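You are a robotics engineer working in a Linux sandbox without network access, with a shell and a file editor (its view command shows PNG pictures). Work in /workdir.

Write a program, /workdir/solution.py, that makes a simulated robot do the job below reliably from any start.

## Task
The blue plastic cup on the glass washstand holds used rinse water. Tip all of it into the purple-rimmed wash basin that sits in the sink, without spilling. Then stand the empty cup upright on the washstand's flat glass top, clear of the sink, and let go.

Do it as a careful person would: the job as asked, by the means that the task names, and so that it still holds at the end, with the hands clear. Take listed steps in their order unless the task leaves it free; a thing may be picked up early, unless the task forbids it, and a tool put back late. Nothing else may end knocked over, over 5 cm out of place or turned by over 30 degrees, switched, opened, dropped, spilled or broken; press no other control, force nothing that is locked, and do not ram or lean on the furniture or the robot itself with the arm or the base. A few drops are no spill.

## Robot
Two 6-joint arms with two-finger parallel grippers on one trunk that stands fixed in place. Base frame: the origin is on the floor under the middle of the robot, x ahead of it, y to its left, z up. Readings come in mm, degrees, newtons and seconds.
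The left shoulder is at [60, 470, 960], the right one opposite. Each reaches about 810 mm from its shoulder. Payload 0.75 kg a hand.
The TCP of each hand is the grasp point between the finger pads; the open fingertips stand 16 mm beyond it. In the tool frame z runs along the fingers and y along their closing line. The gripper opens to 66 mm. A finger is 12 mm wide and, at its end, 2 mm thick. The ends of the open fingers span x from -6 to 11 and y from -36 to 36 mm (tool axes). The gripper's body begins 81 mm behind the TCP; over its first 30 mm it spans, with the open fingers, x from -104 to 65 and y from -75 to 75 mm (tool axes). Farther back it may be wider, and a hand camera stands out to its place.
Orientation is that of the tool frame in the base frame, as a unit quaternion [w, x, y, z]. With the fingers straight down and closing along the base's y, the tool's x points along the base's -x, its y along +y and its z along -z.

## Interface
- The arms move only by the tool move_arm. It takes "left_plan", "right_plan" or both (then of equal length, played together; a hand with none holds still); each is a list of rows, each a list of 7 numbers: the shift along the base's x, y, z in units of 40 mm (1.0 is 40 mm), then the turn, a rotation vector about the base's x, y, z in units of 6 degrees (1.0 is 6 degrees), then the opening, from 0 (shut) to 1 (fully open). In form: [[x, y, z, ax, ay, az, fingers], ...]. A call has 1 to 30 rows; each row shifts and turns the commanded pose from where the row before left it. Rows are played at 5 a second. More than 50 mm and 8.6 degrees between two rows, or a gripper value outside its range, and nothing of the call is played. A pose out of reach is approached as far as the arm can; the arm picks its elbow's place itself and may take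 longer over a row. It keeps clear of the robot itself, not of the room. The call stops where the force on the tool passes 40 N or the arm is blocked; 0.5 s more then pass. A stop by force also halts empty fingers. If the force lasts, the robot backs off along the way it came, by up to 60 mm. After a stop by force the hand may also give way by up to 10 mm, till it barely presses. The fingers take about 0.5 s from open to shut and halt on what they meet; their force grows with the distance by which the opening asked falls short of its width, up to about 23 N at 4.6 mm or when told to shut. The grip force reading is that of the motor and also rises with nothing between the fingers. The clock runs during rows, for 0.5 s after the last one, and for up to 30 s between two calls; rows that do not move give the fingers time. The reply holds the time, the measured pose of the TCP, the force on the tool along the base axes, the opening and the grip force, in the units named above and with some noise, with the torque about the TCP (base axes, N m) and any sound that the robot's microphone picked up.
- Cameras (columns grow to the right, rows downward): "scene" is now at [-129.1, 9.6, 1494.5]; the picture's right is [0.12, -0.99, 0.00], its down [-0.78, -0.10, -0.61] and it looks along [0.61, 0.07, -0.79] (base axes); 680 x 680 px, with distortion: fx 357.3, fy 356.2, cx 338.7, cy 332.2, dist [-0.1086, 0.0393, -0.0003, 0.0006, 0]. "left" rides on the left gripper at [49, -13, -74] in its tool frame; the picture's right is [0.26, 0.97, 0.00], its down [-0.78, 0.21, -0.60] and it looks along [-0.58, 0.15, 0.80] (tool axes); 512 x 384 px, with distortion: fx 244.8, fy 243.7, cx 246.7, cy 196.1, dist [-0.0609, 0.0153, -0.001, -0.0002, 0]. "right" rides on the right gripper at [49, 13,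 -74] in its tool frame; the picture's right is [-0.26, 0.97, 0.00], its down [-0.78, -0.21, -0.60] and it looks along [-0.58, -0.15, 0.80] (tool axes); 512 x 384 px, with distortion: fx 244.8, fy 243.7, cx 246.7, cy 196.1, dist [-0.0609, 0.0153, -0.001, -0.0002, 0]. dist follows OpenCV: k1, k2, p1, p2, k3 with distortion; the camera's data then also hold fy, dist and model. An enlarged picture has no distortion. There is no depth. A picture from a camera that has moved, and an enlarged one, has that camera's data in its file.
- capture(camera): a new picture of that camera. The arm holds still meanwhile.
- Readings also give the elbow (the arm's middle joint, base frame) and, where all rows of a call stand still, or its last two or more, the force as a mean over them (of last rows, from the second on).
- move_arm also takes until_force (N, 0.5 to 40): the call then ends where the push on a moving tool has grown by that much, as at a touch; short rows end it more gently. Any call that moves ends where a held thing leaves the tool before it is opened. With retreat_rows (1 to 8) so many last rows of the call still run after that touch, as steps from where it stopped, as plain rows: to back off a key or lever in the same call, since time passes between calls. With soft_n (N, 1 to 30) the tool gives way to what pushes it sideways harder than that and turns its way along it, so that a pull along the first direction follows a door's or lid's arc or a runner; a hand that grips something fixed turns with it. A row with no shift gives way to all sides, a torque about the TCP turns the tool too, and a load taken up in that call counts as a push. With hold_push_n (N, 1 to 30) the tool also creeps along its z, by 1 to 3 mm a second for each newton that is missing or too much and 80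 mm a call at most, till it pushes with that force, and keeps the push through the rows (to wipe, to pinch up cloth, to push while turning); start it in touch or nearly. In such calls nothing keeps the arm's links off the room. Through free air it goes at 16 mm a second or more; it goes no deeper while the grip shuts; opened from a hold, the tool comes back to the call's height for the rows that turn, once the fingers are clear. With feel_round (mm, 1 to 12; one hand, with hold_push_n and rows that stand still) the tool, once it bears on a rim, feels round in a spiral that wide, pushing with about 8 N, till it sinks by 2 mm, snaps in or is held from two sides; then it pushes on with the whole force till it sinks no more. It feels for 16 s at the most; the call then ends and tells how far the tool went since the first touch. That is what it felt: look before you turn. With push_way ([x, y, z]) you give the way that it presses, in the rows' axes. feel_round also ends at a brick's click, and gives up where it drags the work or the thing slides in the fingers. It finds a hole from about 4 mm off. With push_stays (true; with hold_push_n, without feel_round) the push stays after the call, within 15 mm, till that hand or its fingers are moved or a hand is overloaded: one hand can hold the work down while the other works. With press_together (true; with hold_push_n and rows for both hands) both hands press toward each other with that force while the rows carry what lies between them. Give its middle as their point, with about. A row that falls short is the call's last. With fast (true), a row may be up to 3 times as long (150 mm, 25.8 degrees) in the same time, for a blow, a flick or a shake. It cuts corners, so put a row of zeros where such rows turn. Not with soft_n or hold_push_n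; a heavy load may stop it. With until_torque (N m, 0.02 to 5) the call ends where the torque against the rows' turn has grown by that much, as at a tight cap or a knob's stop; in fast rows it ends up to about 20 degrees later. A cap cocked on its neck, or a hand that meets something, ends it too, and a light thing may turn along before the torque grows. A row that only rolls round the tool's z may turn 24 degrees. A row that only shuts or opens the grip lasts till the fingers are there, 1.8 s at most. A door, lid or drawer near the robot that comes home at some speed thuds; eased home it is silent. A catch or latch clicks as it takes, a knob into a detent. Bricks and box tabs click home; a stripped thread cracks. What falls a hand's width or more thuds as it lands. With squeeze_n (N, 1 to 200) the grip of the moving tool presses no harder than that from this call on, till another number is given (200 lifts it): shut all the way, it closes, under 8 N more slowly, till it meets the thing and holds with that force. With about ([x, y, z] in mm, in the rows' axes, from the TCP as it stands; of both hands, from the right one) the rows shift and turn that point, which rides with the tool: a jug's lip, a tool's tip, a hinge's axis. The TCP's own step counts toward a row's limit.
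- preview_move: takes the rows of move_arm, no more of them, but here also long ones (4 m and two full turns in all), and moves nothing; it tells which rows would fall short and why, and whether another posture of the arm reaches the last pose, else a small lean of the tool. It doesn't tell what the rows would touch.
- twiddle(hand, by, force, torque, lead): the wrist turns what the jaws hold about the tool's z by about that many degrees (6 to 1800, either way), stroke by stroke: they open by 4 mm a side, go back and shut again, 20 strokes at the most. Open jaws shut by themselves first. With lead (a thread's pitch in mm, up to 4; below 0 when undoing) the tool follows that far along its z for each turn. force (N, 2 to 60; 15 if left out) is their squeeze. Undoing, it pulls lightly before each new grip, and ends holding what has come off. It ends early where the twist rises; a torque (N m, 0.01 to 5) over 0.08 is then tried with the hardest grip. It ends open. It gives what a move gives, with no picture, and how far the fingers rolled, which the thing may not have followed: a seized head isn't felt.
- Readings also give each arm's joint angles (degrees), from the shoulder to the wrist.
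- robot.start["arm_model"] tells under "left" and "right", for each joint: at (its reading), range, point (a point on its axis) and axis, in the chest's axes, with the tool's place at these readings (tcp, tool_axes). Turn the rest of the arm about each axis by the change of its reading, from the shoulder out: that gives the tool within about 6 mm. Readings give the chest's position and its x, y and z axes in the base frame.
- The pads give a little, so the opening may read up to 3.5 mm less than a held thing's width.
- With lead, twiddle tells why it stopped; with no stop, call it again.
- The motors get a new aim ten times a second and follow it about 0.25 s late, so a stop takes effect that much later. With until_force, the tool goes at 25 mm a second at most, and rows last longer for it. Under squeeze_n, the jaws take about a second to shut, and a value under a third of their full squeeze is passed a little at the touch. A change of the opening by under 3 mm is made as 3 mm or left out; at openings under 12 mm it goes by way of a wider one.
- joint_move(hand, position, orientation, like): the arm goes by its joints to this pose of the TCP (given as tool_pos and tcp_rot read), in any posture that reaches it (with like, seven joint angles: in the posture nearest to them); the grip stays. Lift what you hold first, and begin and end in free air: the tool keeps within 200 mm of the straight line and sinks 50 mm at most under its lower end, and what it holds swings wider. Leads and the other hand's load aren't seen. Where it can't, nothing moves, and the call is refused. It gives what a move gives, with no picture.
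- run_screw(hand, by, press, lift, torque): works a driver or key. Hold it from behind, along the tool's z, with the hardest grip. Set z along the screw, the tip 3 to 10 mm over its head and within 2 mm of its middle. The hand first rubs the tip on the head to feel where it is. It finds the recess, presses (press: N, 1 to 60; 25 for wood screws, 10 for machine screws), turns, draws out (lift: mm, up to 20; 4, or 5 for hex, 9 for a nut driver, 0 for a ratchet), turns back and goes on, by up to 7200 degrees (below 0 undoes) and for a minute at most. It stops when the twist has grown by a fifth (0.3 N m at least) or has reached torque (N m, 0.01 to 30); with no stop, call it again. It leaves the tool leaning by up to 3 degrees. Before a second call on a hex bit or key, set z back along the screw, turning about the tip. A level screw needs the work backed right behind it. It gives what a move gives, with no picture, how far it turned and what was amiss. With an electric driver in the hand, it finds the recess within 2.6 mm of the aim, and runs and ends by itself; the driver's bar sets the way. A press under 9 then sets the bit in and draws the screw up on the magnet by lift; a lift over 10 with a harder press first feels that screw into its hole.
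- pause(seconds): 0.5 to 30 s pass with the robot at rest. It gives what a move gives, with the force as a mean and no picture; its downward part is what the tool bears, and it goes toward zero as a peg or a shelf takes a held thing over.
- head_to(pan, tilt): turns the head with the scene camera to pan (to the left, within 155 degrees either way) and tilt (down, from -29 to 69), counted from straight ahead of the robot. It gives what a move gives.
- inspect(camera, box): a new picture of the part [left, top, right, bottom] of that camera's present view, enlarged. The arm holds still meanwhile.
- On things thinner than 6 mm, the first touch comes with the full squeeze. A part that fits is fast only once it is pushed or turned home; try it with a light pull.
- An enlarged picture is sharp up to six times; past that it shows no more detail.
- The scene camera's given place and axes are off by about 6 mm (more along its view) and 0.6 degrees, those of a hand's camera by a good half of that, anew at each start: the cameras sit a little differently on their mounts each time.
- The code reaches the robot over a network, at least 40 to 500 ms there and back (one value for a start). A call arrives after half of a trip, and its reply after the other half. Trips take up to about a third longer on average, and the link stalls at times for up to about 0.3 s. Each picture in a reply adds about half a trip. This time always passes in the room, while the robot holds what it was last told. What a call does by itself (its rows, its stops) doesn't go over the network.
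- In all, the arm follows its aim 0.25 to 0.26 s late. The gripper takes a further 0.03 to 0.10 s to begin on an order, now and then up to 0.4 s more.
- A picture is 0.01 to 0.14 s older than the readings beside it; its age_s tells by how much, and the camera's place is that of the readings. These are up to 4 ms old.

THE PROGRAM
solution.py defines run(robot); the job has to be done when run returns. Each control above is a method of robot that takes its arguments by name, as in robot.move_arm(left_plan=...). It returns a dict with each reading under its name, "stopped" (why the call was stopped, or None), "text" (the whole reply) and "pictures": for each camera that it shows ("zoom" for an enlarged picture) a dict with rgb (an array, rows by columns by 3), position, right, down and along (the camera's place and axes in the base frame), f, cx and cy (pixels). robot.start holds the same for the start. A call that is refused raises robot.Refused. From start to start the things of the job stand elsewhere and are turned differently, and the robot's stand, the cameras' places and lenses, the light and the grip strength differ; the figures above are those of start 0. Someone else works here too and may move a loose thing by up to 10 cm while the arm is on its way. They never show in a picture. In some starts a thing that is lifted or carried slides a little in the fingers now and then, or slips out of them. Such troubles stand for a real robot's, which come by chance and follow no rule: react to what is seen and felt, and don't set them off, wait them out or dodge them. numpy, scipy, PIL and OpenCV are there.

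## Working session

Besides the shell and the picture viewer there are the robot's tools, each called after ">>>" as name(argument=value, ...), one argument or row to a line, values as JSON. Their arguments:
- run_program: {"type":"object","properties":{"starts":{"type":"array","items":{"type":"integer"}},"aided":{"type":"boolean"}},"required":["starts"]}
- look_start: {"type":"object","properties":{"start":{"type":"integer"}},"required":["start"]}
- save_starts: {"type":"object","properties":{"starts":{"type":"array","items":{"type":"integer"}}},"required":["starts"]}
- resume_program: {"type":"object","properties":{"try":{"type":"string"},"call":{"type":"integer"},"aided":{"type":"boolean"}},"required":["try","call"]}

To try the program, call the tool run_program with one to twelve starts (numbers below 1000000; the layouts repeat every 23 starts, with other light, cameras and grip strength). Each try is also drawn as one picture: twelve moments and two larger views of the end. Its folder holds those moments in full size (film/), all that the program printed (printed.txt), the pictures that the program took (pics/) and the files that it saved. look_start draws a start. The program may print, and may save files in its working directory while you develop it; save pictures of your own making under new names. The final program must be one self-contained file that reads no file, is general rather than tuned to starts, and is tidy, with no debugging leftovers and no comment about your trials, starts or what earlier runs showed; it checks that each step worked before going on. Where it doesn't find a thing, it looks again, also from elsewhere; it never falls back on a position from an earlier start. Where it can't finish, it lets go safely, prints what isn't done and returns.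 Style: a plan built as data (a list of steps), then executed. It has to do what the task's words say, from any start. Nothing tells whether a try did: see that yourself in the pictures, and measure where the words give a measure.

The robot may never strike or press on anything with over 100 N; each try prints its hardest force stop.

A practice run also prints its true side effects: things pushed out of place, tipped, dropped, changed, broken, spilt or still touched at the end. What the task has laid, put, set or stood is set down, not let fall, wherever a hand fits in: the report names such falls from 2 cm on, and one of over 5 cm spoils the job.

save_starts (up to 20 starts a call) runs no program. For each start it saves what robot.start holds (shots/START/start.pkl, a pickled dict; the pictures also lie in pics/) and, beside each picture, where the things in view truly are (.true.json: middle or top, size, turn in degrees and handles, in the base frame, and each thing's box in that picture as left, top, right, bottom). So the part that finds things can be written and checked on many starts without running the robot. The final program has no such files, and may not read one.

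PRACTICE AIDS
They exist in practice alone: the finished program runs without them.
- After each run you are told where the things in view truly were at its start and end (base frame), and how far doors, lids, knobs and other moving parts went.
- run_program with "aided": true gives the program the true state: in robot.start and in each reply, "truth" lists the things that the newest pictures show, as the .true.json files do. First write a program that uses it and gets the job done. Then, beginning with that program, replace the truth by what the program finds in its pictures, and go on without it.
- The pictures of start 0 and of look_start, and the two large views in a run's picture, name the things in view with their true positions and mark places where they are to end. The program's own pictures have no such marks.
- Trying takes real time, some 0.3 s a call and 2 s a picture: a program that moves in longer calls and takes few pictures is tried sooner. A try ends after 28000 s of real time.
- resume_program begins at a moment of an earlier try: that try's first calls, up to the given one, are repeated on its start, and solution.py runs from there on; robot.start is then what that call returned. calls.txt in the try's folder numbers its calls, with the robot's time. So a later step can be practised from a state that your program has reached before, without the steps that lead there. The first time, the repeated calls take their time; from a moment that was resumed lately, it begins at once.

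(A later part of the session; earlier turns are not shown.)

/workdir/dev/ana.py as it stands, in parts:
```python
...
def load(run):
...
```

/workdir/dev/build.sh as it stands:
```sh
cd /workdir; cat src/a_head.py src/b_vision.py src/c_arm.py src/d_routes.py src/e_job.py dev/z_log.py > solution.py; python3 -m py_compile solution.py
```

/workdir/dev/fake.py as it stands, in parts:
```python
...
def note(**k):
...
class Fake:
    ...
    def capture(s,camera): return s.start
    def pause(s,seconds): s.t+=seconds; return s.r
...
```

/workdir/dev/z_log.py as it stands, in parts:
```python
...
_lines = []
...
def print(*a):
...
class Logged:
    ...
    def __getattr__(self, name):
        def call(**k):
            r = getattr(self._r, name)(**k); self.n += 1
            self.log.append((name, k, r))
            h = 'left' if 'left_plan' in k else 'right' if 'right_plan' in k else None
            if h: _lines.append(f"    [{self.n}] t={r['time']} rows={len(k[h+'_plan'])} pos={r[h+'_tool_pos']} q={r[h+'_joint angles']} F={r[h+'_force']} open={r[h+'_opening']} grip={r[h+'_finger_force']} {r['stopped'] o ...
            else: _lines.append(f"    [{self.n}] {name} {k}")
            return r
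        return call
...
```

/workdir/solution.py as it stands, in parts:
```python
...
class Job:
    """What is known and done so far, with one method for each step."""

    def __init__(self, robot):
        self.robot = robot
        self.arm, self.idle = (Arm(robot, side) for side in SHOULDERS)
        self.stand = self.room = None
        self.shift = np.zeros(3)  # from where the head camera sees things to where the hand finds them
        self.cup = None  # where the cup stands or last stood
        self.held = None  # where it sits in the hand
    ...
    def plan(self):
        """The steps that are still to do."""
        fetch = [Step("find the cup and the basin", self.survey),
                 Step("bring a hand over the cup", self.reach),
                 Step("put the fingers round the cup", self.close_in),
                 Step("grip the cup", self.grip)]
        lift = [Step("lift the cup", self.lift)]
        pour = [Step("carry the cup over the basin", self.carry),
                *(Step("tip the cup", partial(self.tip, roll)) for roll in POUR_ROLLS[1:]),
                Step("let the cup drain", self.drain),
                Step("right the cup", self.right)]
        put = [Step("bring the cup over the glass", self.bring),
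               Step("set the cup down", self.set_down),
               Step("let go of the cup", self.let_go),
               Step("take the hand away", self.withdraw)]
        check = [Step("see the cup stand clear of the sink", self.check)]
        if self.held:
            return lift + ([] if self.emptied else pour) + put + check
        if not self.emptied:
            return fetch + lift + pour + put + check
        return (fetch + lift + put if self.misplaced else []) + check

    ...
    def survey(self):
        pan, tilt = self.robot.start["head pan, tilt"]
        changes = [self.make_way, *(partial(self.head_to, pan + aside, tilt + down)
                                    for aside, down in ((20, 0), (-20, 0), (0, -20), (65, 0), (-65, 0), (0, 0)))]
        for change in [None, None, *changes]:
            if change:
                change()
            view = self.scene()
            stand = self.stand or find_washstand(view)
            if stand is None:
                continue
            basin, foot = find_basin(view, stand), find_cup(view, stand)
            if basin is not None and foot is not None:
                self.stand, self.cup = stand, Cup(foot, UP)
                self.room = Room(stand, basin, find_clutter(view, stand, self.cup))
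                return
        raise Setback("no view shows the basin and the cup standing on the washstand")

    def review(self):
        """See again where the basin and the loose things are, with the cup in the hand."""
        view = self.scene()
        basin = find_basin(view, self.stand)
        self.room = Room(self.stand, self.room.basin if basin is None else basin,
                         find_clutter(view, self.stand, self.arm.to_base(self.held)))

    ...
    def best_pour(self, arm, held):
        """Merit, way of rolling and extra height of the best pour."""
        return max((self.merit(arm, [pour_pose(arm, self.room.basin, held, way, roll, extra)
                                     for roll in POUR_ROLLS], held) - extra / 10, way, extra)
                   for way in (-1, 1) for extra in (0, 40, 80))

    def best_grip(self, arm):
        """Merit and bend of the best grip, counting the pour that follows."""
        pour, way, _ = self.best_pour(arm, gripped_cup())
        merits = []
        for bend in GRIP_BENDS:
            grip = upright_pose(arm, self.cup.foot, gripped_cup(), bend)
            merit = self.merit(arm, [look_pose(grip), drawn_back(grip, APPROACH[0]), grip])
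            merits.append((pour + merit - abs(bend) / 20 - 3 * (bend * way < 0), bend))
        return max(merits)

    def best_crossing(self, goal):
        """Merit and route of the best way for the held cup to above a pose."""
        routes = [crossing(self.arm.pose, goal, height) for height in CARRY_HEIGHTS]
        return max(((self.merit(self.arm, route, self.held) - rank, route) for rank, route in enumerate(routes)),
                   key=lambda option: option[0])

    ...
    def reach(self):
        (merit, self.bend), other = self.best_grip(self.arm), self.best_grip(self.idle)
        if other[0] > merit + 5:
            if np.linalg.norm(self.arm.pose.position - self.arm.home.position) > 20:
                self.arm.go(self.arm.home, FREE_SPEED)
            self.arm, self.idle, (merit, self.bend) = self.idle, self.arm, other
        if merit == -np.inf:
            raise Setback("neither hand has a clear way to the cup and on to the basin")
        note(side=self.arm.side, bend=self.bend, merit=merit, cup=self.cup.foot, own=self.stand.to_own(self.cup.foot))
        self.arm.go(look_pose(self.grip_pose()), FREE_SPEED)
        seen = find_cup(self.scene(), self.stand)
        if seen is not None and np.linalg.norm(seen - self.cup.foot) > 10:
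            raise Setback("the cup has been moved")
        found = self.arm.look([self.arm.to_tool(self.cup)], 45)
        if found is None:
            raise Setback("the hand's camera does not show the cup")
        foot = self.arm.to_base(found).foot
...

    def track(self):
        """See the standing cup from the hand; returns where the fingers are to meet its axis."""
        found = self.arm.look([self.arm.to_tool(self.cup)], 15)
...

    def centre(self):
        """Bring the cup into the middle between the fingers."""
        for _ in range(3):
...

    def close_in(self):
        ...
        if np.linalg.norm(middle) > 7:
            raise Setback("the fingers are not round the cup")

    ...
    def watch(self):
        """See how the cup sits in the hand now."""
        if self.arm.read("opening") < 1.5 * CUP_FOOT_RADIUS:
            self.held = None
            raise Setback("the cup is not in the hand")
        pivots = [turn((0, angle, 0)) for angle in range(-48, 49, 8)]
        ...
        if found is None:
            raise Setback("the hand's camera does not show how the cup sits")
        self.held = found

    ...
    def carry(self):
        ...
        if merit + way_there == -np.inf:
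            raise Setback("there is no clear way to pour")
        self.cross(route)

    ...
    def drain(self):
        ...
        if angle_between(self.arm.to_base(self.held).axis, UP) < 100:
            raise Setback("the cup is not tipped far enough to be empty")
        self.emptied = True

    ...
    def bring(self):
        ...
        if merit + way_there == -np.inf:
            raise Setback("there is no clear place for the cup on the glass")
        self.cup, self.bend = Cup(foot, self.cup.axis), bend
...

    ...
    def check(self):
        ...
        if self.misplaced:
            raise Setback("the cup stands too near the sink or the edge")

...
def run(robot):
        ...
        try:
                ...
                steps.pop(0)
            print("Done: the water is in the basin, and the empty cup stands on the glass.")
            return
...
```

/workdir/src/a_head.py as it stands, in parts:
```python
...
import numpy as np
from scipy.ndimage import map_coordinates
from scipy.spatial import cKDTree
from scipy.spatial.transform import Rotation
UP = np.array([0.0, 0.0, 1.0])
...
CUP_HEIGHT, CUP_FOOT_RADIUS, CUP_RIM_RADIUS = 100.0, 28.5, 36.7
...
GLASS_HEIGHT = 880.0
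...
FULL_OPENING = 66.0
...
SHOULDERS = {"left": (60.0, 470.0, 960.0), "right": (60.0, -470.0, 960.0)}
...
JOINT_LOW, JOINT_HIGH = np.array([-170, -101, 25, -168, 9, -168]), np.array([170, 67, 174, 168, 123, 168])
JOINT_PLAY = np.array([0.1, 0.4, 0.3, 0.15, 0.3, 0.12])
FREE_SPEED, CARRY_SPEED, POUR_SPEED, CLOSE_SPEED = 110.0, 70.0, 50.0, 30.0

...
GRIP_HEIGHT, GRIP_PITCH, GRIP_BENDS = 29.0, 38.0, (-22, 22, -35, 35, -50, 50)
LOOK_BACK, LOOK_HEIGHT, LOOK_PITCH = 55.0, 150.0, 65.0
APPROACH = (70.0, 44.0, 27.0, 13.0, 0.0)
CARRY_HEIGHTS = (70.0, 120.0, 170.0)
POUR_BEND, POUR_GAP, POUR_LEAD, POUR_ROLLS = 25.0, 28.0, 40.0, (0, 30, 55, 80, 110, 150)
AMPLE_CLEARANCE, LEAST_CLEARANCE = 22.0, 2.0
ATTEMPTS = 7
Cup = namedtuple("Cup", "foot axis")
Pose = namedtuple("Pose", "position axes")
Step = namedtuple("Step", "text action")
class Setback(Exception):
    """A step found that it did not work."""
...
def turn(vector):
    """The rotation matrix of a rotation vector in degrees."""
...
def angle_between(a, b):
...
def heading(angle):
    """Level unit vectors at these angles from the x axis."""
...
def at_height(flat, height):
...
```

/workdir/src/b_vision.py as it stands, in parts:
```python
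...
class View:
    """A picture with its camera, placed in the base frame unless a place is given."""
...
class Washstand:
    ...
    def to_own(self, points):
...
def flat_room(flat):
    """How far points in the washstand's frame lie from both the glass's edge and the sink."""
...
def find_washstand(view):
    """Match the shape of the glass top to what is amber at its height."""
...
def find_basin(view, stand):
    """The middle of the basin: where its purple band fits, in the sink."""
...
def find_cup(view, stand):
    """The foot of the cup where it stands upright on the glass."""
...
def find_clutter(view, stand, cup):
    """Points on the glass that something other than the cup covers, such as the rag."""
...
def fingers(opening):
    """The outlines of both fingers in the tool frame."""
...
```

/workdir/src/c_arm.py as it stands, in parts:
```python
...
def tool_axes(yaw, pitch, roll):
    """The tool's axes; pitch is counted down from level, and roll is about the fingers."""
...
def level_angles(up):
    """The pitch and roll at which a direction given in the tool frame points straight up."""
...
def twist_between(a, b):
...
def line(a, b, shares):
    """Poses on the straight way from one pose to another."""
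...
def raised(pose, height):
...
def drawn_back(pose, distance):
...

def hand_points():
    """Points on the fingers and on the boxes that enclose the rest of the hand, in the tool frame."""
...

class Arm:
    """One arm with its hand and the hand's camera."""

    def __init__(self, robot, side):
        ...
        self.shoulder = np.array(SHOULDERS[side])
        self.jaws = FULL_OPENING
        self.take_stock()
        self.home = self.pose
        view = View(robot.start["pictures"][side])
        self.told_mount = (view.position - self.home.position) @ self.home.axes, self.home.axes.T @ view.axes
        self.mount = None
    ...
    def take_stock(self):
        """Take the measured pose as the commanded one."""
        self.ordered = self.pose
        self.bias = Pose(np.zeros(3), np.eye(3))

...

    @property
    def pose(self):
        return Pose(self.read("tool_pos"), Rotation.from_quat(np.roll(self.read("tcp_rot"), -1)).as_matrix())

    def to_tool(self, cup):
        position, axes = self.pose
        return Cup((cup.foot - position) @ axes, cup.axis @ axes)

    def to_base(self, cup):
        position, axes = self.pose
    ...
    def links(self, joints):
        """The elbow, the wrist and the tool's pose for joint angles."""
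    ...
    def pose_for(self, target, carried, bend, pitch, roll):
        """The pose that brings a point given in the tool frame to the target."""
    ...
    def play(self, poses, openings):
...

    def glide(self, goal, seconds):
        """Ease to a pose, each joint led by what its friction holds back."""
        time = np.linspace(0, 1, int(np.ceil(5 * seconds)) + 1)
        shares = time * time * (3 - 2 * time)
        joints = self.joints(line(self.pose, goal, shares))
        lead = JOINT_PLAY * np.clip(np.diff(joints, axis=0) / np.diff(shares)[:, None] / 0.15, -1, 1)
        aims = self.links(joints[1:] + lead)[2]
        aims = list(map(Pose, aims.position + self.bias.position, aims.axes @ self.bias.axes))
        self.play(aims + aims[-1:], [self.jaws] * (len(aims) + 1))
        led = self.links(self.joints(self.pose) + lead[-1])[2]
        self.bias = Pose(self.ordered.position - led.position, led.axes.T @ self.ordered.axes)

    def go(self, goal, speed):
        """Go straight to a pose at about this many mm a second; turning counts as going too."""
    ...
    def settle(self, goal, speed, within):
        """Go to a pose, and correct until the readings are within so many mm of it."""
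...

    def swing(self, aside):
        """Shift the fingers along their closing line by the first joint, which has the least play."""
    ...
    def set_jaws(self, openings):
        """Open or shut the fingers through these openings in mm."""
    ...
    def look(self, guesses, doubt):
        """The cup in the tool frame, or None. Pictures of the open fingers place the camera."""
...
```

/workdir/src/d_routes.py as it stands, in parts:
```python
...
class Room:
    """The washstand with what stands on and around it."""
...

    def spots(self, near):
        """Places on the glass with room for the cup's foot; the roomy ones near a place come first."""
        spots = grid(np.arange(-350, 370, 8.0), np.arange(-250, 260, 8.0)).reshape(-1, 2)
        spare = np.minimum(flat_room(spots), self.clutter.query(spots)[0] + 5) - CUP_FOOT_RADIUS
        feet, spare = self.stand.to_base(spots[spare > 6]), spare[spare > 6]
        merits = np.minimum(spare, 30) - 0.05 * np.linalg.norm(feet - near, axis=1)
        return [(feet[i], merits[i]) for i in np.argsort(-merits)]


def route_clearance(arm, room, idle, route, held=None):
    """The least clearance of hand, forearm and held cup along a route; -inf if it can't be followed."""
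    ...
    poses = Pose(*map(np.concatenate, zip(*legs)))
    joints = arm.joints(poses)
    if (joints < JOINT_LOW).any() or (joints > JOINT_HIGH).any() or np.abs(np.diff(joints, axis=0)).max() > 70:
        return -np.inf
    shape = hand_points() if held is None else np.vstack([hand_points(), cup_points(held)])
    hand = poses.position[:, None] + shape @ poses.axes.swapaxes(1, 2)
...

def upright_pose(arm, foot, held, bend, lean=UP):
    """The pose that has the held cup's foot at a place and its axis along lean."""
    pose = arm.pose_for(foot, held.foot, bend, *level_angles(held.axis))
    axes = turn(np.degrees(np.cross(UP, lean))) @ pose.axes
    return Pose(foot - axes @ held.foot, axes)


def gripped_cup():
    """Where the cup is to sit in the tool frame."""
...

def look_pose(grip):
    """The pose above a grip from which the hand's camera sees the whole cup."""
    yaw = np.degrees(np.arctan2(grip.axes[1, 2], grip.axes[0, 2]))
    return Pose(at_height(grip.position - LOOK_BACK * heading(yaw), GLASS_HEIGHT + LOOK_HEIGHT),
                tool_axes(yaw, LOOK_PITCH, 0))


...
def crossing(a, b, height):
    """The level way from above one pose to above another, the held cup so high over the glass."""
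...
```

```bash
cd /workdir; cp -r src out/src_v1; python3 - <<'EOF'
import re
def sub(path, old, new, count=1):
    s = open(path).read()
    assert s.count(old) >= 1, (path, old)
    open(path, 'w').write(s.replace(old, new) if count == 0 else s.replace(old, new, count))
A, C, D = 'src/a_head.py', 'src/c_arm.py', 'src/d_routes.py'
sub(A, "from scipy.ndimage import map_coordinates\n", "from scipy.linalg import block_diag\nfrom scipy.ndimage import map_coordinates\nfrom scipy.optimize import least_squares\n")
sub(A, "JOINT_PLAY = np.array([0.1, 0.4, 0.3, 0.15, 0.3, 0.12])\n",
 "JOINT_DOUBT = np.array([3.0, 2.0, 2.0, 5.0, 2.5, 3.5])  # how far a joint may stand from its reading\n"
 "JOINT_PLAY = np.array([0.15, 0.37, 0.42, 0.18, 0.22, 0.18])  # how far friction holds it back\n"
 "SHOULDER_PLAY, SHOULDER_SAG = 1.75e-3, 3.15e-3  # more at the second joint, for each mm of reach\n")
sub(A, "LOOK_BACK, LOOK_HEIGHT, LOOK_PITCH = 55.0, 150.0, 65.0", "LOOK_BACK, LOOK_HEIGHT, LOOK_PITCHES = 55.0, 150.0, (65.0, GRIP_PITCH)")
sub(C, '''        self.jaws = FULL_OPENING
        self.take_stock()
        self.home = self.pose
''', '''        self.jaws = FULL_OPENING
        self.take_stock()
        self.home = self.read_pose
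        self.calibration = Calibration(self)
''')
sub(C, "        self.ordered = self.pose\n", "        self.ordered = self.read_pose\n")
sub(C, '''    @property
    def pose(self):
        return Pose(self.read("tool_pos"), Rotation.from_quat(np.roll(self.read("tcp_rot"), -1)).as_matrix())
''', '''    @property
    def read_pose(self):
        return Pose(self.read("tool_pos"), Rotation.from_quat(np.roll(self.read("tcp_rot"), -1)).as_matrix())

    @property
    def pose(self):
        """Where the tool truly is, as far as is known."""
        return self.links(self.joints(self.read_pose) + self.calibration.offsets)[2]
''')
sub(C, '''        position, axes = self.pose
        return Cup(position + axes @ cup.foot, axes @ cup.axis)
''', '''        return carried_to(self.pose, cup)
''')
sub(C, '''def hand_points():''', '''def carried_to(pose, cup):
    return Cup(pose.position + pose.axes @ cup.foot, pose.axes @ cup.axis)


def hand_points():''')
sub(C, '''class Arm:
''', '''class Calibration:
    """What an arm's joints stand off their readings, learnt from the cup standing on the glass.

    The belief holds the six offsets and the x and y of the cup. At first all that is known is that
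    the fingertips are within some millimetres of their reading while they point down.
    """

    def __init__(self, arm):
        self.arm, self.belief = arm, np.zeros(8)
        slopes = arm.links(arm.joints(arm.home) + np.eye(6))[2].position - arm.home.position
        self.spread = np.linalg.inv(np.diag(JOINT_DOUBT ** -2) + slopes @ slopes.T / 6.0 ** 2)

    @property
    def offsets(self):
        return self.belief[:6]

    def expect(self, foot, doubt):
        """The cup stands within about doubt mm of this place."""
        self.belief[6:] = foot[:2]
        self.spread = block_diag(self.spread[:6, :6], doubt ** 2 * np.eye(2))

    def learn(self, seen):
        """Take in a sighting of the cup in the tool frame, unless it is far from what was expected."""
        joints = self.arm.joints(self.arm.read_pose)
        drift = np.diag(np.r_[np.full(6, 0.12), 1.0, 1.0] ** 2)
        weights = np.linalg.inv(np.linalg.cholesky(self.spread + drift))

        def misfit(values):
            foot, axis = carried_to(self.arm.links(joints + values[:6])[2], seen)
            return np.r_[weights @ (values - self.belief), (foot - at_height(values[6:], GLASS_HEIGHT)) / 2.0,
                         np.degrees(axis[:2]) / 0.9]

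        fit = least_squares(misfit, self.belief)
        note(cost=fit.cost, belief=fit.x)
        if fit.cost < 16:
            self.belief, self.spread = fit.x, np.linalg.inv(fit.jac.T @ fit.jac)
        return fit.cost < 16


class Arm:
''')
sub(C, '''    def glide(self, goal, seconds):
        """Ease to a pose, each joint led by what its friction holds back."""
        time = np.linspace(0, 1, int(np.ceil(5 * seconds)) + 1)
        shares = time * time * (3 - 2 * time)
        joints = self.joints(line(self.pose, goal, shares))
        lead = JOINT_PLAY * np.clip(np.diff(joints, axis=0) / np.diff(shares)[:, None] / 0.15, -1, 1)
        aims = self.links(joints[1:] + lead)[2]
        aims = list(map(Pose, aims.position + self.bias.position, aims.axes @ self.bias.axes))
        self.play(aims + aims[-1:], [self.jaws] * (len(aims) + 1))
        led = self.links(self.joints(self.pose) + lead[-1])[2]
''', '''    def led(self, joints, ways):
        """The poses to command for joints that move these ways, to make up for friction and sag."""
        reach = np.linalg.norm((self.links(joints)[1] - self.shoulder)[..., :2], axis=-1)
        lead = JOINT_PLAY * ways
        lead[..., 1] += reach * (SHOULDER_PLAY * ways[..., 1] - SHOULDER_SAG)
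        return self.links(joints + lead)[2]

    def glide(self, goal, seconds):
        """Ease to a pose. What the arm misses it by goes into the bias of the next move."""
        time = np.linspace(0, 1, int(np.ceil(5 * seconds)) + 1)
        shares = time * time * (3 - 2 * time)
        joints = self.joints(line(self.pose, goal, shares)) - self.calibration.offsets
        ways = np.clip(np.diff(joints, axis=0) / np.diff(shares)[:, None] / 0.15, -1, 1)
        aims = self.led(joints[1:], ways)
        aims = list(map(Pose, aims.position + self.bias.position, aims.axes @ self.bias.axes))
        self.play(aims + aims[-1:], [self.jaws] * (len(aims) + 1))
        note(missed=self.pose.position - goal.position, turned=twist_between(goal.axes, self.pose.axes), at=self.pose.position)
        led = self.led(self.joints(self.read_pose), ways[-1])
''')
sub(D, '''    joints = arm.joints(poses)
    if (joints < JOINT_LOW).any() or (joints > JOINT_HIGH).any() or np.abs(np.diff(joints, axis=0)).max() > 70:
''', '''    joints = arm.joints(poses)
    read = joints - arm.calibration.offsets
    if (read < JOINT_LOW).any() or (read > JOINT_HIGH).any() or np.abs(np.diff(read, axis=0)).max() > 70:
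''')
sub(D, '''def upright_pose(arm, foot, held, bend, lean=UP):
    """The pose that has the held cup's foot at a place and its axis along lean."""
    pose = arm.pose_for(foot, held.foot, bend, *level_angles(held.axis))
    axes = turn(np.degrees(np.cross(UP, lean))) @ pose.axes
    return Pose(foot - axes @ held.foot, axes)
''', '''def upright_pose(arm, foot, held, bend):
    """The pose that has the held cup upright, with its foot at a place."""
    return arm.pose_for(foot, held.foot, bend, *level_angles(held.axis))
''')
sub(D, '''def look_pose(grip):
    """The pose above a grip from which the hand's camera sees the whole cup."""
    yaw = np.degrees(np.arctan2(grip.axes[1, 2], grip.axes[0, 2]))
    return Pose(at_height(grip.position - LOOK_BACK * heading(yaw), GLASS_HEIGHT + LOOK_HEIGHT),
                tool_axes(yaw, LOOK_PITCH, 0))
''', '''def look_poses(grip):
    """The poses above a grip, higher than the rim, from which the hand's camera sees the whole cup."""
    yaw = np.degrees(np.arctan2(grip.axes[1, 2], grip.axes[0, 2]))
    position = at_height(grip.position - LOOK_BACK * heading(yaw), GLASS_HEIGHT + LOOK_HEIGHT)
    return [Pose(position, tool_axes(yaw, pitch, 0)) for pitch in LOOK_PITCHES]


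def way_in(grip):
    """The route from above the cup to a grip."""
    return [*look_poses(grip), drawn_back(grip, APPROACH[0]), grip]
''')
EOF
cat > src/e_job.py <<'EOF'


# --------------------------------------------------------------------------------------- job

class Job:
    """What is known and done so far, with one method for each step."""

    def __init__(self, robot):
        self.robot = robot
        self.arm, self.idle = (Arm(robot, side) for side in SHOULDERS)
        self.stand = self.room = None
        self.shift = np.zeros(3)  # from where the head camera sees things to where the hand finds them
        self.foot = None  # where the cup stands, last stood or is to stand
        self.held = None  # how the cup sits in the hand
        self.bad_spots = []  # where the cup did not come to stand on the glass
        self.bend = self.way = self.extra = self.roll = 0
        self.around = False  # the open hand is down at the cup
        self.emptied = self.misplaced = self.giving_up = False

    def plan(self):
        """The steps that are still to do."""
        fetch = [Step("find the cup and the basin", self.survey),
                 Step("bring a hand over the cup", self.reach),
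                 Step("put the fingers round the cup", self.close_in),
                 Step("grip the cup", self.grip)]
        lift = [Step("lift the cup", self.lift)]
        pour = [Step("carry the cup over the basin", self.carry),
                *(Step("tip the cup", partial(self.tip, roll)) for roll in POUR_ROLLS[1:]),
                Step("let the cup drain", self.drain)]
        right = [Step("right the cup", self.right)]
        put = [Step("bring the cup over the glass", self.bring),
               Step("set the cup down", self.set_down),
               Step("let go of the cup", self.let_go)]
        leave = [Step("take the hand away", self.withdraw)]
        check = [Step("see the cup stand clear of the sink", self.check)]
        home = [Step("take the arm back", self.go_home)]

        if self.held:
            steps, handling = right + lift, True
        else:
            handling = (self.misplaced or not self.emptied) and not self.giving_up
            steps = leave + (fetch + lift if handling else [])
        if handling:
            steps += ([] if self.emptied or self.giving_up else pour + right) + put + leave
        return steps + ([] if self.giving_up else check) + home

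    def undone(self):
        """What the task still lacks."""
        lacks = [("the cup has not been emptied into the basin", not self.emptied),
                 ("the cup is still in the hand, with no safe place to let go", self.held),
                 ("the cup has not been seen upright on the glass, clear of the sink", not self.held)]
        return [text for text, lacking in lacks if lacking]

    # Looking with the head camera.

    def scene(self):
        view = View(self.robot.capture(camera="scene")["pictures"]["scene"])
        view.position = view.position + self.shift
        return view

    def head_to(self, pan, tilt):
        self.robot.head_to(pan=float(np.clip(pan, -150, 150)), tilt=float(np.clip(tilt, 20, 68)))
        self.stand, self.shift = None, np.zeros(3)

    def make_way(self):
        """Take both hands up and outward, out of the head camera's view."""
        for arm in (self.arm, self.idle):
            position, axes = arm.home
            arm.go(Pose(np.array([220.0, np.copysign(430.0, arm.shoulder[1]), position[2]]), axes), FREE_SPEED)

    def survey(self):
        pan, tilt = self.robot.start["head pan, tilt"]
        changes = [self.make_way, *(partial(self.head_to, pan + aside, tilt + down)
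                                    for aside, down in ((20, 0), (-20, 0), (0, -20), (65, 0), (-65, 0), (0, 0)))]
        for change in [None, None, *changes]:
            if change:
                change()
            view = self.scene()
            stand = self.stand or find_washstand(view)
            if stand is None:
                continue
            basin, foot = find_basin(view, stand), find_cup(view, stand)
            if basin is not None and foot is not None:
                self.stand, self.foot = stand, foot
                self.room = Room(stand, basin, find_clutter(view, stand, Cup(foot, UP)))
                return
        raise Setback("no view shows the basin and the cup standing on the washstand")

    def review(self):
        """See again where the basin and the loose things are, with the cup in the hand."""
        view = self.scene()
        basin = find_basin(view, self.stand)
        self.room = Room(self.stand, self.room.basin if basin is None else basin,
                         find_clutter(view, self.stand, self.arm.to_base(self.held)))

    # Choosing ways.

    def merit(self, arm, route, held=None):
        idle = self.idle if arm is self.arm else self.arm
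        clearance = route_clearance(arm, self.room, idle, route, held)
        return min(clearance, AMPLE_CLEARANCE) if clearance > LEAST_CLEARANCE else -np.inf

    def best_pour(self, arm, held):
        """Merit, way of rolling and extra height of the best pour."""
        return max((self.merit(arm, [pour_pose(arm, self.room.basin, held, way, roll, extra)
                                     for roll in POUR_ROLLS], held) - extra / 10, way, extra)
                   for way in (-1, 1) for extra in (0, 40, 80))

    def best_grip(self, arm):
        """Merit and bend of the best grip, counting the pour that follows."""
        pour, way, _ = self.best_pour(arm, gripped_cup())
        return max((pour + self.merit(arm, way_in(upright_pose(arm, self.foot, gripped_cup(), bend)))
                    - abs(bend) / 20 - 3 * (bend * way < 0), bend) for bend in GRIP_BENDS)

    def best_crossing(self, goal):
        """Merit and route of the best way for the held cup to above a pose."""
        routes = [crossing(self.arm.pose, goal, height) for height in CARRY_HEIGHTS]
        return max(((self.merit(self.arm, route, self.held) - rank, route) for rank, route in enumerate(routes)),
                   key=lambda option: option[0])

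    # Taking the cup.

    def grip_pose(self):
        return upright_pose(self.arm, self.foot, gripped_cup(), self.bend)

    def track(self, doubt=15):
        """See the standing cup from the hand; returns where the fingers are to meet its axis."""
        found = self.arm.look([self.arm.to_tool(Cup(self.foot, UP))], doubt)
        if found is None or not self.arm.calibration.learn(found):
            raise Setback("the hand's camera does not show the cup where it stood")
        self.foot = self.arm.to_base(found).foot
        return found.foot + GRIP_HEIGHT * found.axis

    def reach(self):
        (merit, self.bend), other = self.best_grip(self.arm), self.best_grip(self.idle)
        if other[0] > merit + 5:
            self.go_home()
            self.arm, self.idle, (merit, self.bend) = self.idle, self.arm, other
        if merit == -np.inf:
            raise Setback("neither hand has a clear way to the cup and on to the basin")
        note(side=self.arm.side, bend=self.bend, merit=merit, cup=self.foot, own=self.stand.to_own(self.foot))
        self.arm.go(look_poses(self.grip_pose())[0], FREE_SPEED)
        expected, seen = self.foot, find_cup(self.scene(), self.stand)
        if seen is not None and np.linalg.norm(seen - expected) > 8:
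            raise Setback("the cup has been moved")
        self.arm.calibration.expect(expected, 12)
        self.track(45)
        self.arm.go(look_poses(self.grip_pose())[1], FREE_SPEED)
        self.track(30)
        shift = at_height(self.foot - expected, 0.0)
        note(shift=shift, seen=seen is not None)
        if seen is not None:
            self.shift = self.shift + shift
            self.stand.origin = self.stand.origin + shift
            self.room.basin = self.room.basin + shift

    def centre(self):
        """Bring the cup into the middle between the fingers."""
        for _ in range(3):
            middle = self.track()
            if abs(middle[1]) < 1.0:
                break
            self.arm.swing(middle[1])
        return middle

    def close_in(self):
        self.around = True
        self.arm.go(drawn_back(self.grip_pose(), APPROACH[0]), CARRY_SPEED)
        self.track()
        for distance in APPROACH[1:]:
            self.arm.go(drawn_back(self.grip_pose(), distance), CLOSE_SPEED)
            middle = self.centre()
        for _ in range(2):
            if np.linalg.norm(middle) > 3.5:
                self.arm.go(self.grip_pose(), CLOSE_SPEED)
                middle = self.centre()
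        if np.linalg.norm(middle) > 7:
            raise Setback("the fingers are not round the cup")

    def grip(self):
        self.held = self.arm.to_tool(Cup(self.foot, UP))
        self.arm.set_jaws([62, 59, 56, 53, 0, 0, 0])
        self.watch()

    def watch(self):
        """See how the cup sits in the hand now."""
        if self.arm.read("opening") < 1.5 * CUP_FOOT_RADIUS:
            self.held = None
            raise Setback("the cup is not in the hand")
        pivots = [turn((0, angle, 0)) for angle in range(-48, 49, 8)]
        found = (self.arm.look([self.held], 8)
                 or self.arm.look([Cup(p @ self.held.foot, p @ self.held.axis) for p in pivots], 20))
        if found is None and not self.giving_up:
            raise Setback("the hand's camera does not show how the cup sits")
        self.held = found or self.held
        note(cup=self.arm.to_base(self.held).foot + 50 * self.arm.to_base(self.held).axis, up=self.arm.to_base(self.held).axis)

    def lift(self):
        self.around = False
        self.arm.go(crossing(self.arm.pose, self.arm.pose, CARRY_HEIGHTS[0])[0], CARRY_SPEED)
        self.watch()

    # Pouring.

    def pour_pose(self, roll):
        return pour_pose(self.arm, self.room.basin, self.held, self.way, roll, self.extra)

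    def cross(self, route):
        if route[0].position[2] > self.arm.pose.position[2] + 10:
            self.arm.go(route[0], CARRY_SPEED)
        self.arm.go(route[1], CARRY_SPEED)
        self.watch()

    def carry(self):
        self.review()
        merit, self.way, self.extra = self.best_pour(self.arm, self.held)
        way_there, route = self.best_crossing(self.pour_pose(0))
        note(pour=merit, way=self.way, extra=self.extra, cross=way_there, z=route[0].position[2], basin=self.room.basin)
        if merit + way_there == -np.inf:
            raise Setback("there is no clear way to pour")
        self.cross(route)

    def tip(self, roll):
        self.roll = roll
        self.arm.go(self.pour_pose(roll), POUR_SPEED)
        self.watch()

    def drain(self):
        if angle_between(self.arm.to_base(self.held).axis, UP) < 105:
            self.arm.go(self.pour_pose(self.roll), POUR_SPEED)
        self.robot.pause(seconds=3)
        self.watch()
        if angle_between(self.arm.to_base(self.held).axis, UP) < 100:
            raise Setback("the cup is not tipped far enough to be empty")
        self.emptied = True

    def right(self):
        for roll in [roll for roll in POUR_ROLLS[-2::-2] if roll < self.roll] + [0] * (self.roll > 0):
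            self.arm.go(self.pour_pose(roll), FREE_SPEED)
            self.roll = roll
        self.watch()

    # Putting the cup back.

    def bring(self):
        self.review()
        options = []
        for foot, roominess in self.room.spots(self.foot, self.bad_spots)[::3]:
            if options and roominess + AMPLE_CLEARANCE < max(option[0] for option in options):
                break
            for bend in GRIP_BENDS:
                down = upright_pose(self.arm, foot, self.held, bend)
                merit = self.merit(self.arm, [*way_in(down)[1:], raised(down, CARRY_HEIGHTS[0])])
                options.append((roominess + merit - abs(bend - self.bend) / 15, *foot, bend))
        merit, *foot, bend = max(options, default=(-np.inf, *self.foot, self.bend))
        way_there, route = self.best_crossing(upright_pose(self.arm, np.array(foot), self.held, bend))
        note(merit=merit, cross=way_there, bend=bend, foot=foot, own=self.stand.to_own(np.array(foot)), tried=len(options))
        if merit + way_there == -np.inf:
            raise Setback("there is no clear place for the cup on the glass")
        self.foot, self.bend = np.array(foot), bend
        self.cross(route)

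    def standing_pose(self, height):
        return raised(upright_pose(self.arm, self.foot, self.held, self.bend), height)

    def set_down(self):
        self.arm.settle(self.standing_pose(28), CARRY_SPEED, 5)
        self.watch()
        self.arm.go(self.standing_pose(10), CLOSE_SPEED)
        touched = self.arm.touch_down(30)
        self.watch()
        foot, axis = self.arm.to_base(self.held)
        note(touched=touched, foot=foot, lean=angle_between(axis, UP))
        if not touched or abs(foot[2] - GLASS_HEIGHT) > 7 or angle_between(axis, UP) > 8:
            self.bad_spots.append(self.foot)
            raise Setback("the cup does not stand flat on the glass")

    def let_go(self):
        self.foot, self.held, self.around = self.arm.to_base(self.held).foot, None, True
        self.misplaced = False
        self.arm.set_jaws([*np.arange(self.arm.read("opening") - 5, FULL_OPENING, 3.1), *[FULL_OPENING] * 3])
        self.arm.calibration.expect(self.foot, 6)
        self.centre()

    def withdraw(self):
        """Open the hand, draw it back from round the cup and lift it over the rim."""
        self.roll = 0
        if self.arm.jaws < FULL_OPENING:
            self.arm.set_jaws([FULL_OPENING] * 4)
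        if self.around:
            pose = self.arm.pose
            ahead = (self.foot + GRIP_HEIGHT * UP - pose.position) @ pose.axes[:, 2]
            self.arm.go(drawn_back(pose, max(APPROACH[0] - ahead, 0)), CLOSE_SPEED)
            self.around = False
        position, axes = self.arm.pose
        if position[2] < GLASS_HEIGHT + LOOK_HEIGHT - 15:
            self.arm.go(Pose(at_height(position, GLASS_HEIGHT + LOOK_HEIGHT), axes), CARRY_SPEED)

    def check(self):
        self.survey()
        spare = flat_room(self.stand.to_own(self.foot)) - CUP_FOOT_RADIUS
        note(final=self.foot, spare=spare)
        self.misplaced = spare < 5
        if self.misplaced:
            raise Setback("the cup stands too near the sink or the edge")

    def go_home(self):
        if self.arm.pose.position[2] < self.arm.home.position[2] - 40:
            self.arm.go(self.arm.home, FREE_SPEED)


def execute(robot, plan):
    """Take the steps in turn; returns whether they all worked."""
    for step in plan:
        try:
            step.action()
        except (Setback, robot.Refused) as trouble:
            print(f"Could not {step.text}: {trouble}.")
            return False
    return True


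def run(robot):
    job = Job(robot)
    if any(execute(robot, job.plan()) for _ in range(ATTEMPTS)):
        print("Done: the water is in the basin, and the empty cup stands on the glass.")
        return
    job.giving_up = True
    any(execute(robot, job.plan()) for _ in range(3))
    print(f"Not done: {'; '.join(job.undone())}.")
EOF
python3 - <<'EOF'
def sub(path, old, new):
    s = open(path).read()
    assert s.count(old) == 1, (path, old)
    open(path, 'w').write(s.replace(old, new))
sub('/workdir/src/d_routes.py', '''    def spots(self, near):
        """Places on the glass with room for the cup's foot; the roomy ones near a place come first."""
''', '''    def spots(self, near, shunned):
        """Places on the glass with room for the cup's foot; the roomy ones near a place come first."""
''')
sub('/workdir/src/d_routes.py', '''- 0.05 * np.linalg.norm(feet - near, axis=1)
''', '''- 0.05 * np.linalg.norm(feet - near, axis=1)
        for place in shunned:
            merits -= np.maximum(40 - np.linalg.norm(feet - place, axis=1), 0)
''')
sub('/workdir/src/c_arm.py', '''    def swing(self, aside):''', '''    def touch_down(self, depth):
        """Sink in short steps until the hand no longer follows them; returns whether it came to that."""
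        bias, step, unspent = self.bias, 2.5, 0.0
        for _ in range(int(depth / step)):
            before = self.pose
            self.go(raised(before, -step), CLOSE_SPEED)
            unspent = max(0.0, unspent + step - 0.5 - (before.position[2] - self.pose.position[2]))
            if unspent > 3:
                self.bias = bias
                return True
        return False

    def swing(self, aside):''')
EOF
sh dev/build.sh; cat dev/fake.py | head -60
```

```text
"""Dry run against an ideal robot with stubbed hand vision: catches coding errors and row limits."""
import pickle,sys,json
src=''.join(open('/workdir/src/'+f).read() for f in ('a_head.py','b_vision.py','c_arm.py','d_routes.py','e_job.py'))
V=len(sys.argv)<3
def note(**k):
    if V: print('      note', {a: np.round(b, 1).tolist() if not isinstance(b, str) else b for a, b in k.items()})
exec(src)
np.set_printoptions(precision=1,suppress=True,linewidth=220)
class Fake:
    class Refused(Exception): pass
    def __init__(s,i):
        s.start=pickle.load(open(f'/workdir/shots/{i}/start.pkl','rb')); s.r=dict(s.start); s.r['stopped']=None; s.r['text']=''
        t={o['name']:o for o in json.load(open(f'/workdir/shots/{i}/pics/000_scene.true.json'))['things']}
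        s.cup=Cup(at_height(np.array(t['plastic cup']['centre'],float),880.),UP); s.held=None; s.t=0; s.n=0
        s.cmd={h:Arm(s,h).pose for h in SHOULDERS}; s.j=[]
    def capture(s,camera): return s.start
    def pause(s,seconds): s.t+=seconds; return s.r
    def head_to(s,pan,tilt): return s.r
    def move_arm(s,**k):
        (h,rows),=k.items(); h=h[:-5]; p,A=s.cmd[h]; assert 1<=len(rows)<=30; s.t+=len(rows)/5+.7; s.n+=1
        for r in rows:
            r=np.array(r); assert np.linalg.norm(r[:3])*40<=50 and np.linalg.norm(r[3:6])*6<=8.6 and 0<=r[6]<=1,r
            p=p+40*r[:3]; A=turn(6*r[3:6])@A; s.j.append(Arm(s,h).joints(Pose(p,A)))
        s.cmd[h]=Pose(p,A); o=r[6]*66
        if s.held:
            dz=880-(p+A@s.held.foot)[2]
            if dz>0: p=p+dz*UP
            s.cup=Cup(p+A@s.held.foot,A@s.held.axis)
        if o<60 and not s.held and np.linalg.norm(p-s.cup.foot)<40: s.held=Cup((s.cup.foot-p)@A,s.cup.axis@A)
        if o>62: s.held=None
        s.r={**s.r,h+'_tool_pos':p,h+'_tcp_rot':np.roll(Rotation.from_matrix(A).as_quat(),1),h+'_opening':60 if s.held else o}
        if V: print(f'[{s.n}] t={s.t:.0f} rows={len(rows)}',p,s.j[-1])
        return s.r
def look(self,guesses,doubt): return self.to_tool(self.robot.cup)
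Arm.look=look
JOINT_PLAY*=0.01
for i in map(int,sys.argv[1:]):
    f=Fake(i); run(f); j=np.array(f.j); print(i,'t',round(f.t),'calls',f.n,'cup',f.cup.foot,'joints',j.min(0),j.max(0),'step',np.abs(np.diff(j,axis=0)).max(0))
```

```bash
cd /workdir; sed -i 's/^JOINT_PLAY\*=0.01/JOINT_PLAY*=0.01; SHOULDER_PLAY=SHOULDER_SAG=0/' dev/fake.py; python3 dev/fake.py 1 7 12 | cut -c1-200; python3 - <<'EOF'
s = open('/workdir/dev/z_log.py').read()
s = s.replace("""            else: _lines.append(f"    [{self.n}] {name} {k}")
""", """            else: _lines.append(f"    [{self.n}] {name} {k} " + str([(o['name'], o.get('centre')) for o in r.get('truth', []) if o['name'] == 'plastic cup'] or ''))
""")
open('/workdir/dev/z_log.py', 'w').write(s)
import pickle
st, log = pickle.load(open('/workdir/runs/008_start1/log.pkl', 'rb'))
print([r.get('truth') for n, k, r in log if n == 'capture'][12])
EOF
```

```text
Could not see the cup stand clear of the sink: the cup stands too near the sink or the edge.
Could not bring a hand over the cup: the hand's camera does not show the cup where it stood.
Could not bring a hand over the cup: the hand's camera does not show the cup where it stood.
Could not bring a hand over the cup: the hand's camera does not show the cup where it stood.
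Could not bring a hand over the cup: the hand's camera does not show the cup where it stood.
Could not bring a hand over the cup: the hand's camera does not show the cup where it stood.
Could not bring a hand over the cup: the hand's camera does not show the cup where it stood.
Not done: the cup has not been seen upright on the glass, clear of the sink.
1 t 113 calls 39 cup [263.1 214.1 880. ] joints [ -71.8  -50.5   83.4 -119.9   15.7 -141.4] [ -8.5  26.5 161.7 125.5 106.1 135.4] step [ 8.1  3.3  4.8 10.8  4.7 14.4]
Done: the water is in the basin, and the empty cup stands on the glass.
7 t 105 calls 34 cup [404.9 -14.2 880. ] joints [ 18.5 -13.5  59.9 -78.7  16.3 -96.2] [ 61.7  33.9 135.6 124.5 107.8  92.1] step [ 3.   2.8  4.5  9.6  6.4 11.3]
Could not see the cup stand clear of the sink: the cup stands too near the sink or the edge.
Could not bring a hand over the cup: the hand's camera does not show the cup where it stood.
Could not bring a hand over the cup: the hand's camera does not show the cup where it stood.
Could not bring a hand over the cup: the hand's camera does not show the cup where it stood.
Could not bring a hand over the cup: the hand's camera does not show the cup where it stood.
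Could not bring a hand over the cup: the hand's camera does not show the cup where it stood.
Could not bring a hand over the cup: the hand's camera does not show the cup where it stood.
Not done: the cup has not been seen upright on the glass, clear of the sink.
12 t 111 calls 39 cup [331.6 232.9 880. ] joints [ -38.4  -31.8   73.9 -106.5   22.2  -54.3] [ -3.4  35.7 150.4   0.1 106.  131.8] step [1.8 2.8 3.9 6.4 4.6 6.7]
[{'name': 'plastic cup', 'centre': [319.0, 312.0, 930.0], 'size': [74.0, 72.0, 100.0], 'yaw': 41.0, 'tilt': 0, 'foot_top_z': [880.0, 980.0]}, {'name': 'purple-rimmed wash basin', 'centre': [486.0, 107.0, 846.0], 'size': [320.0, 307.0, 116.0], 'yaw': -42.0, 'tilt': 0, 'foot_top_z': [788.0, 904.0], 'handles': [[371.0, 211.0, 898.0], [602.0, 4.0, 898.0]]}, {'name': 'amber glass washstand', 'centre': [512.0, 113.0, 490.0], 'size': [711.0, 526.0, 780.0], 'yaw': -45.0, 'tilt': 0, 'foot_top_z': [100.0, 880.0]}, {'name': 'wiping rag', 'centre': [507.0, 383.0, 896.0], 'corners': [[572.0, 413.0, 880.0], [447.0, 468.0, 881.0], [431.0, 391.0, 890.0], [551.0, 327.0, 887.0]], 'top_z': 934.0, 'own_corners': [[447.0, 468.0, 881.0], [431.0, 391.0, 890.0], [551.0, 327.0, 887.0], [537.0, 367.0, 883.0]], 'lies_open': 0.38}, {'name': 'mixer collar', 'centre': [715.0, 184.0, 979.0], 'moves': 'turns', 'axis': [0.0, 0.0, 1.0], 'pivot': [715.0, 184.0, 980.0], 'now': 50.2, 'shut_open': [-60.0, 60.0]}, {'name': 'mixer lever', 'centre': [711.0, 174.0, 998.0], 'handles': [[693.0, 116.0, 1014.0]], 'moves': 'turns', 'axis': [-0.95, 0.3, 0.0], 'pivot': [718.0, 196.0, 986.0], 'now': -0.0, 'shut_open': [0.0, 28.0]}, {'name': 'low wall tap lever', 'centre': [259.0, 668.0, 652.0], 'handles': [[229.0, 645.0, 661.0]], 'moves': 'turns', 'axis': [0.0, 0.0, 1.0], 'pivot': [266.0, 673.0, 643.0],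 'now': 0.0, 'shut_open': [0.0, 80.0]}]
```

```bash
cd /workdir; sed -i "s/(o\['name'\], o.get('centre'))/(o.get('centre'), o.get('tilt'))/" dev/z_log.py; sh dev/build.sh
```

```text
(no output)
```

>>> run_program(
  starts=[101,102,105],
  aided=true,
)

```text
start 101: the program crashed; ended at 10 s after 6 calls; force stops 0; side effects: none; picture: runs/010_start101/film.png
truly, at the start (base frame, mm): plastic cup middle [337.0, 326.0, 930.0], turned 41.0 degrees; purple-rimmed wash basin middle [486.0, 107.0, 846.0], turned -42.0 degrees; amber glass washstand middle [512.0, 113.0, 490.0], turned -45.0 degrees; wiping rag middle [507.0, 383.0, 896.0], its own corners [[447.0, 468.0, 881.0], [431.0, 391.0, 890.0], [551.0, 327.0, 887.0], [537.0, 367.0, 883.0]], 38% lying open; animal print curtain middle [590.0, 324.0, 1465.0], its own corners [[341.0, 540.0, 1137.0], [836.0, 89.0, 1131.0], [849.0, 62.0, 1800.0], [356.0, 554.0, 1800.0]], 5% lying open
truly, at the end (base frame, mm): plastic cup middle [337.0, 326.0, 930.0], turned 41.0 degrees; purple-rimmed wash basin middle [486.0, 107.0, 846.0], turned -42.0 degrees; amber glass washstand middle [512.0, 113.0, 490.0], turned -45.0 degrees; wiping rag middle [507.0, 383.0, 896.0], its own corners [[447.0, 468.0, 881.0], [431.0, 391.0, 890.0], [551.0, 327.0, 887.0], [537.0, 367.0, 883.0]], 38% lying open
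Traceback (most recent call last):
  File "solution.py", line 1089, in run
    try: _run(r)
         ~~~~^^^
  File "solution.py", line 1060, in run
    if any(execute(robot, job.plan()) for _ in range(ATTEMPTS)):
       ~~~^^^^^^^^^^^^^^^^^^^^^^^^^^^^^^^^^^^^^^^^^^^^^^^^^^^^^
  File "solution.py", line 1060, in <genexpr>
    if any(execute(robot, job.plan()) for _ in range(ATTEMPTS)):
           ~~~~~~~^^^^^^^^^^^^^^^^^^^
  File "solution.py", line 1051, in execute
    step.action()
    ~~~~~~~~~~~^^
  File "solution.py", line 886, in reach
    note(shift=shift, seen=seen is not None)
    ~~~~^^^^^^^^^^^^^^^^^^^^^^^^^^^^^^^^^^^^
  File "solution.py", line 1070, in note
    def note(**k): _lines.append('      note ' + str({a: np.round(b, 2).tolist() if not isinstance(b, str) else b for a, b in k.items()}))
                                                         ~~~~~~~~^^^^^^
numpy._core._exceptions._UFuncOutputCastingError: Cannot cast ufunc 'multiply' output from dtype('float64') to dtype('bool') with casting rule 'same_kind'

start 102: the program crashed; ended at 8 s after 6 calls; force stops 0; side effects: none; picture: runs/010_start102/film.png
truly, at the start (base frame, mm): plastic cup middle [435.0, 303.0, 930.0], turned -127.0 degrees; purple-rimmed wash basin middle [522.0, 72.0, 846.0], turned -42.0 degrees; amber glass washstand middle [548.0, 77.0, 490.0], turned -45.0 degrees; wiping rag middle [542.0, 347.0, 896.0], its own corners [[482.0, 432.0, 881.0], [467.0, 356.0, 890.0], [586.0, 291.0, 887.0], [573.0, 332.0, 883.0]], 38% lying open; animal print curtain middle [625.0, 289.0, 1465.0], its own corners [[377.0, 504.0, 1137.0], [871.0, 53.0, 1131.0], [885.0, 26.0, 1800.0], [392.0, 519.0, 1800.0]], 5% lying open
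truly, at the end (base frame, mm): plastic cup middle [435.0, 303.0, 930.0], turned -127.0 degrees; purple-rimmed wash basin middle [522.0, 72.0, 846.0], turned -42.0 degrees; amber glass washstand middle [548.0, 77.0, 490.0], turned -45.0 degrees; wiping rag middle [542.0, 347.0, 896.0], its own corners [[482.0, 432.0, 881.0], [467.0, 356.0, 890.0], [586.0, 291.0, 887.0], [573.0, 332.0, 883.0]], 38% lying open; mixer collar middle [750.0, 149.0, 979.0], turned to 50.2 degrees (shut -60.0, open 60.0); mixer lever middle [747.0, 139.0, 998.0], turned to -0.0 degrees (shut 0.0, open 28.0)
truly, parts that move: mixer lever turns from 0 (shut) to 28 (open) degrees: -0 at the start, -0 to -0 on the way, -0 at the end; mixer collar turns from -60 (shut) to 60 (open) degrees: 50.2 at the start, 50.2 to 50.2 on the way, 50.2 at the end
Traceback (most recent call last):
  File "solution.py", line 1089, in run
    try: _run(r)
         ~~~~^^^
  File "solution.py", line 1060, in run
    if any(execute(robot, job.plan()) for _ in range(ATTEMPTS)):
       ~~~^^^^^^^^^^^^^^^^^^^^^^^^^^^^^^^^^^^^^^^^^^^^^^^^^^^^^
  File "solution.py", line 1060, in <genexpr>
    if any(execute(robot, job.plan()) for _ in range(ATTEMPTS)):
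           ~~~~~~~^^^^^^^^^^^^^^^^^^^
  File "solution.py", line 1051, in execute
    step.action()
    ~~~~~~~~~~~^^
  File "solution.py", line 886, in reach
    note(shift=shift, seen=seen is not None)
    ~~~~^^^^^^^^^^^^^^^^^^^^^^^^^^^^^^^^^^^^
  File "solution.py", line 1070, in note
    def note(**k): _lines.append('      note ' + str({a: np.round(b, 2).tolist() if not isinstance(b, str) else b for a, b in k.items()}))
                                                         ~~~~~~~~^^^^^^
numpy._core._exceptions._UFuncOutputCastingError: Cannot cast ufunc 'multiply' output from dtype('float64') to dtype('bool') with casting rule 'same_kind'

start 105: the program crashed; ended at 9 s after 6 calls; force stops 0; side effects: none; picture: runs/010_start105/film.png
truly, at the start (base frame, mm): plastic cup middle [416.0, 322.0, 930.0], turned 126.0 degrees; purple-rimmed wash basin middle [522.0, 72.0, 846.0], turned -42.0 degrees; amber glass washstand middle [548.0, 77.0, 490.0], turned -45.0 degrees; wiping rag middle [542.0, 347.0, 896.0], its own corners [[482.0, 432.0, 881.0], [467.0, 356.0, 890.0], [586.0, 291.0, 887.0], [573.0, 332.0, 883.0]], 38% lying open; animal print curtain middle [625.0, 289.0, 1465.0], its own corners [[377.0, 504.0, 1137.0], [871.0, 53.0, 1131.0], [885.0, 26.0, 1800.0], [392.0, 519.0, 1800.0]], 5% lying open
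truly, at the end (base frame, mm): plastic cup middle [416.0, 322.0, 930.0], turned 126.0 degrees; purple-rimmed wash basin middle [522.0, 72.0, 846.0], turned -42.0 degrees; amber glass washstand middle [548.0, 77.0, 490.0], turned -45.0 degrees; wiping rag middle [542.0, 347.0, 896.0], its own corners [[482.0, 432.0, 881.0], [467.0, 356.0, 890.0], [586.0, 291.0, 887.0], [573.0, 332.0, 883.0]], 38% lying open; mixer lever middle [747.0, 139.0, 998.0], turned to -0.0 degrees (shut 0.0, open 28.0); mixer collar middle [750.0, 149.0, 979.0], turned to 50.2 degrees (shut -60.0, open 60.0)
truly, parts that move: mixer lever turns from 0 (shut) to 28 (open) degrees: -0 at the start, -0 to -0 on the way, -0 at the end; mixer collar turns from -60 (shut) to 60 (open) degrees: 50.2 at the start, 50.2 to 50.2 on the way, 50.2 at the end
Traceback (most recent call last):
  File "solution.py", line 1089, in run
    try: _run(r)
         ~~~~^^^
  File "solution.py", line 1060, in run
    if any(execute(robot, job.plan()) for _ in range(ATTEMPTS)):
       ~~~^^^^^^^^^^^^^^^^^^^^^^^^^^^^^^^^^^^^^^^^^^^^^^^^^^^^^
  File "solution.py", line 1060, in <genexpr>
    if any(execute(robot, job.plan()) for _ in range(ATTEMPTS)):
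           ~~~~~~~^^^^^^^^^^^^^^^^^^^
  File "solution.py", line 1051, in execute
    step.action()
    ~~~~~~~~~~~^^
  File "solution.py", line 886, in reach
    note(shift=shift, seen=seen is not None)
    ~~~~^^^^^^^^^^^^^^^^^^^^^^^^^^^^^^^^^^^^
  File "solution.py", line 1070, in note
    def note(**k): _lines.append('      note ' + str({a: np.round(b, 2).tolist() if not isinstance(b, str) else b for a, b in k.items()}))
                                                         ~~~~~~~~^^^^^^
numpy._core._exceptions._UFuncOutputCastingError: Cannot cast ufunc 'multiply' output from dtype('float64') to dtype('bool') with casting rule 'same_kind'
```

```bash
cd /workdir; sed -i 's/np.round(b, 2).tolist()/np.round(np.asarray(b, float), 2).tolist()/' dev/z_log.py; sh dev/build.sh; python3 -c "
import solution as S; S.note(a=True, b=[1,2.345], c='x'); print(S._lines)"
```

```text
["      note {'a': 1.0, 'b': [1.0, 2.35], 'c': 'x'}"]
```

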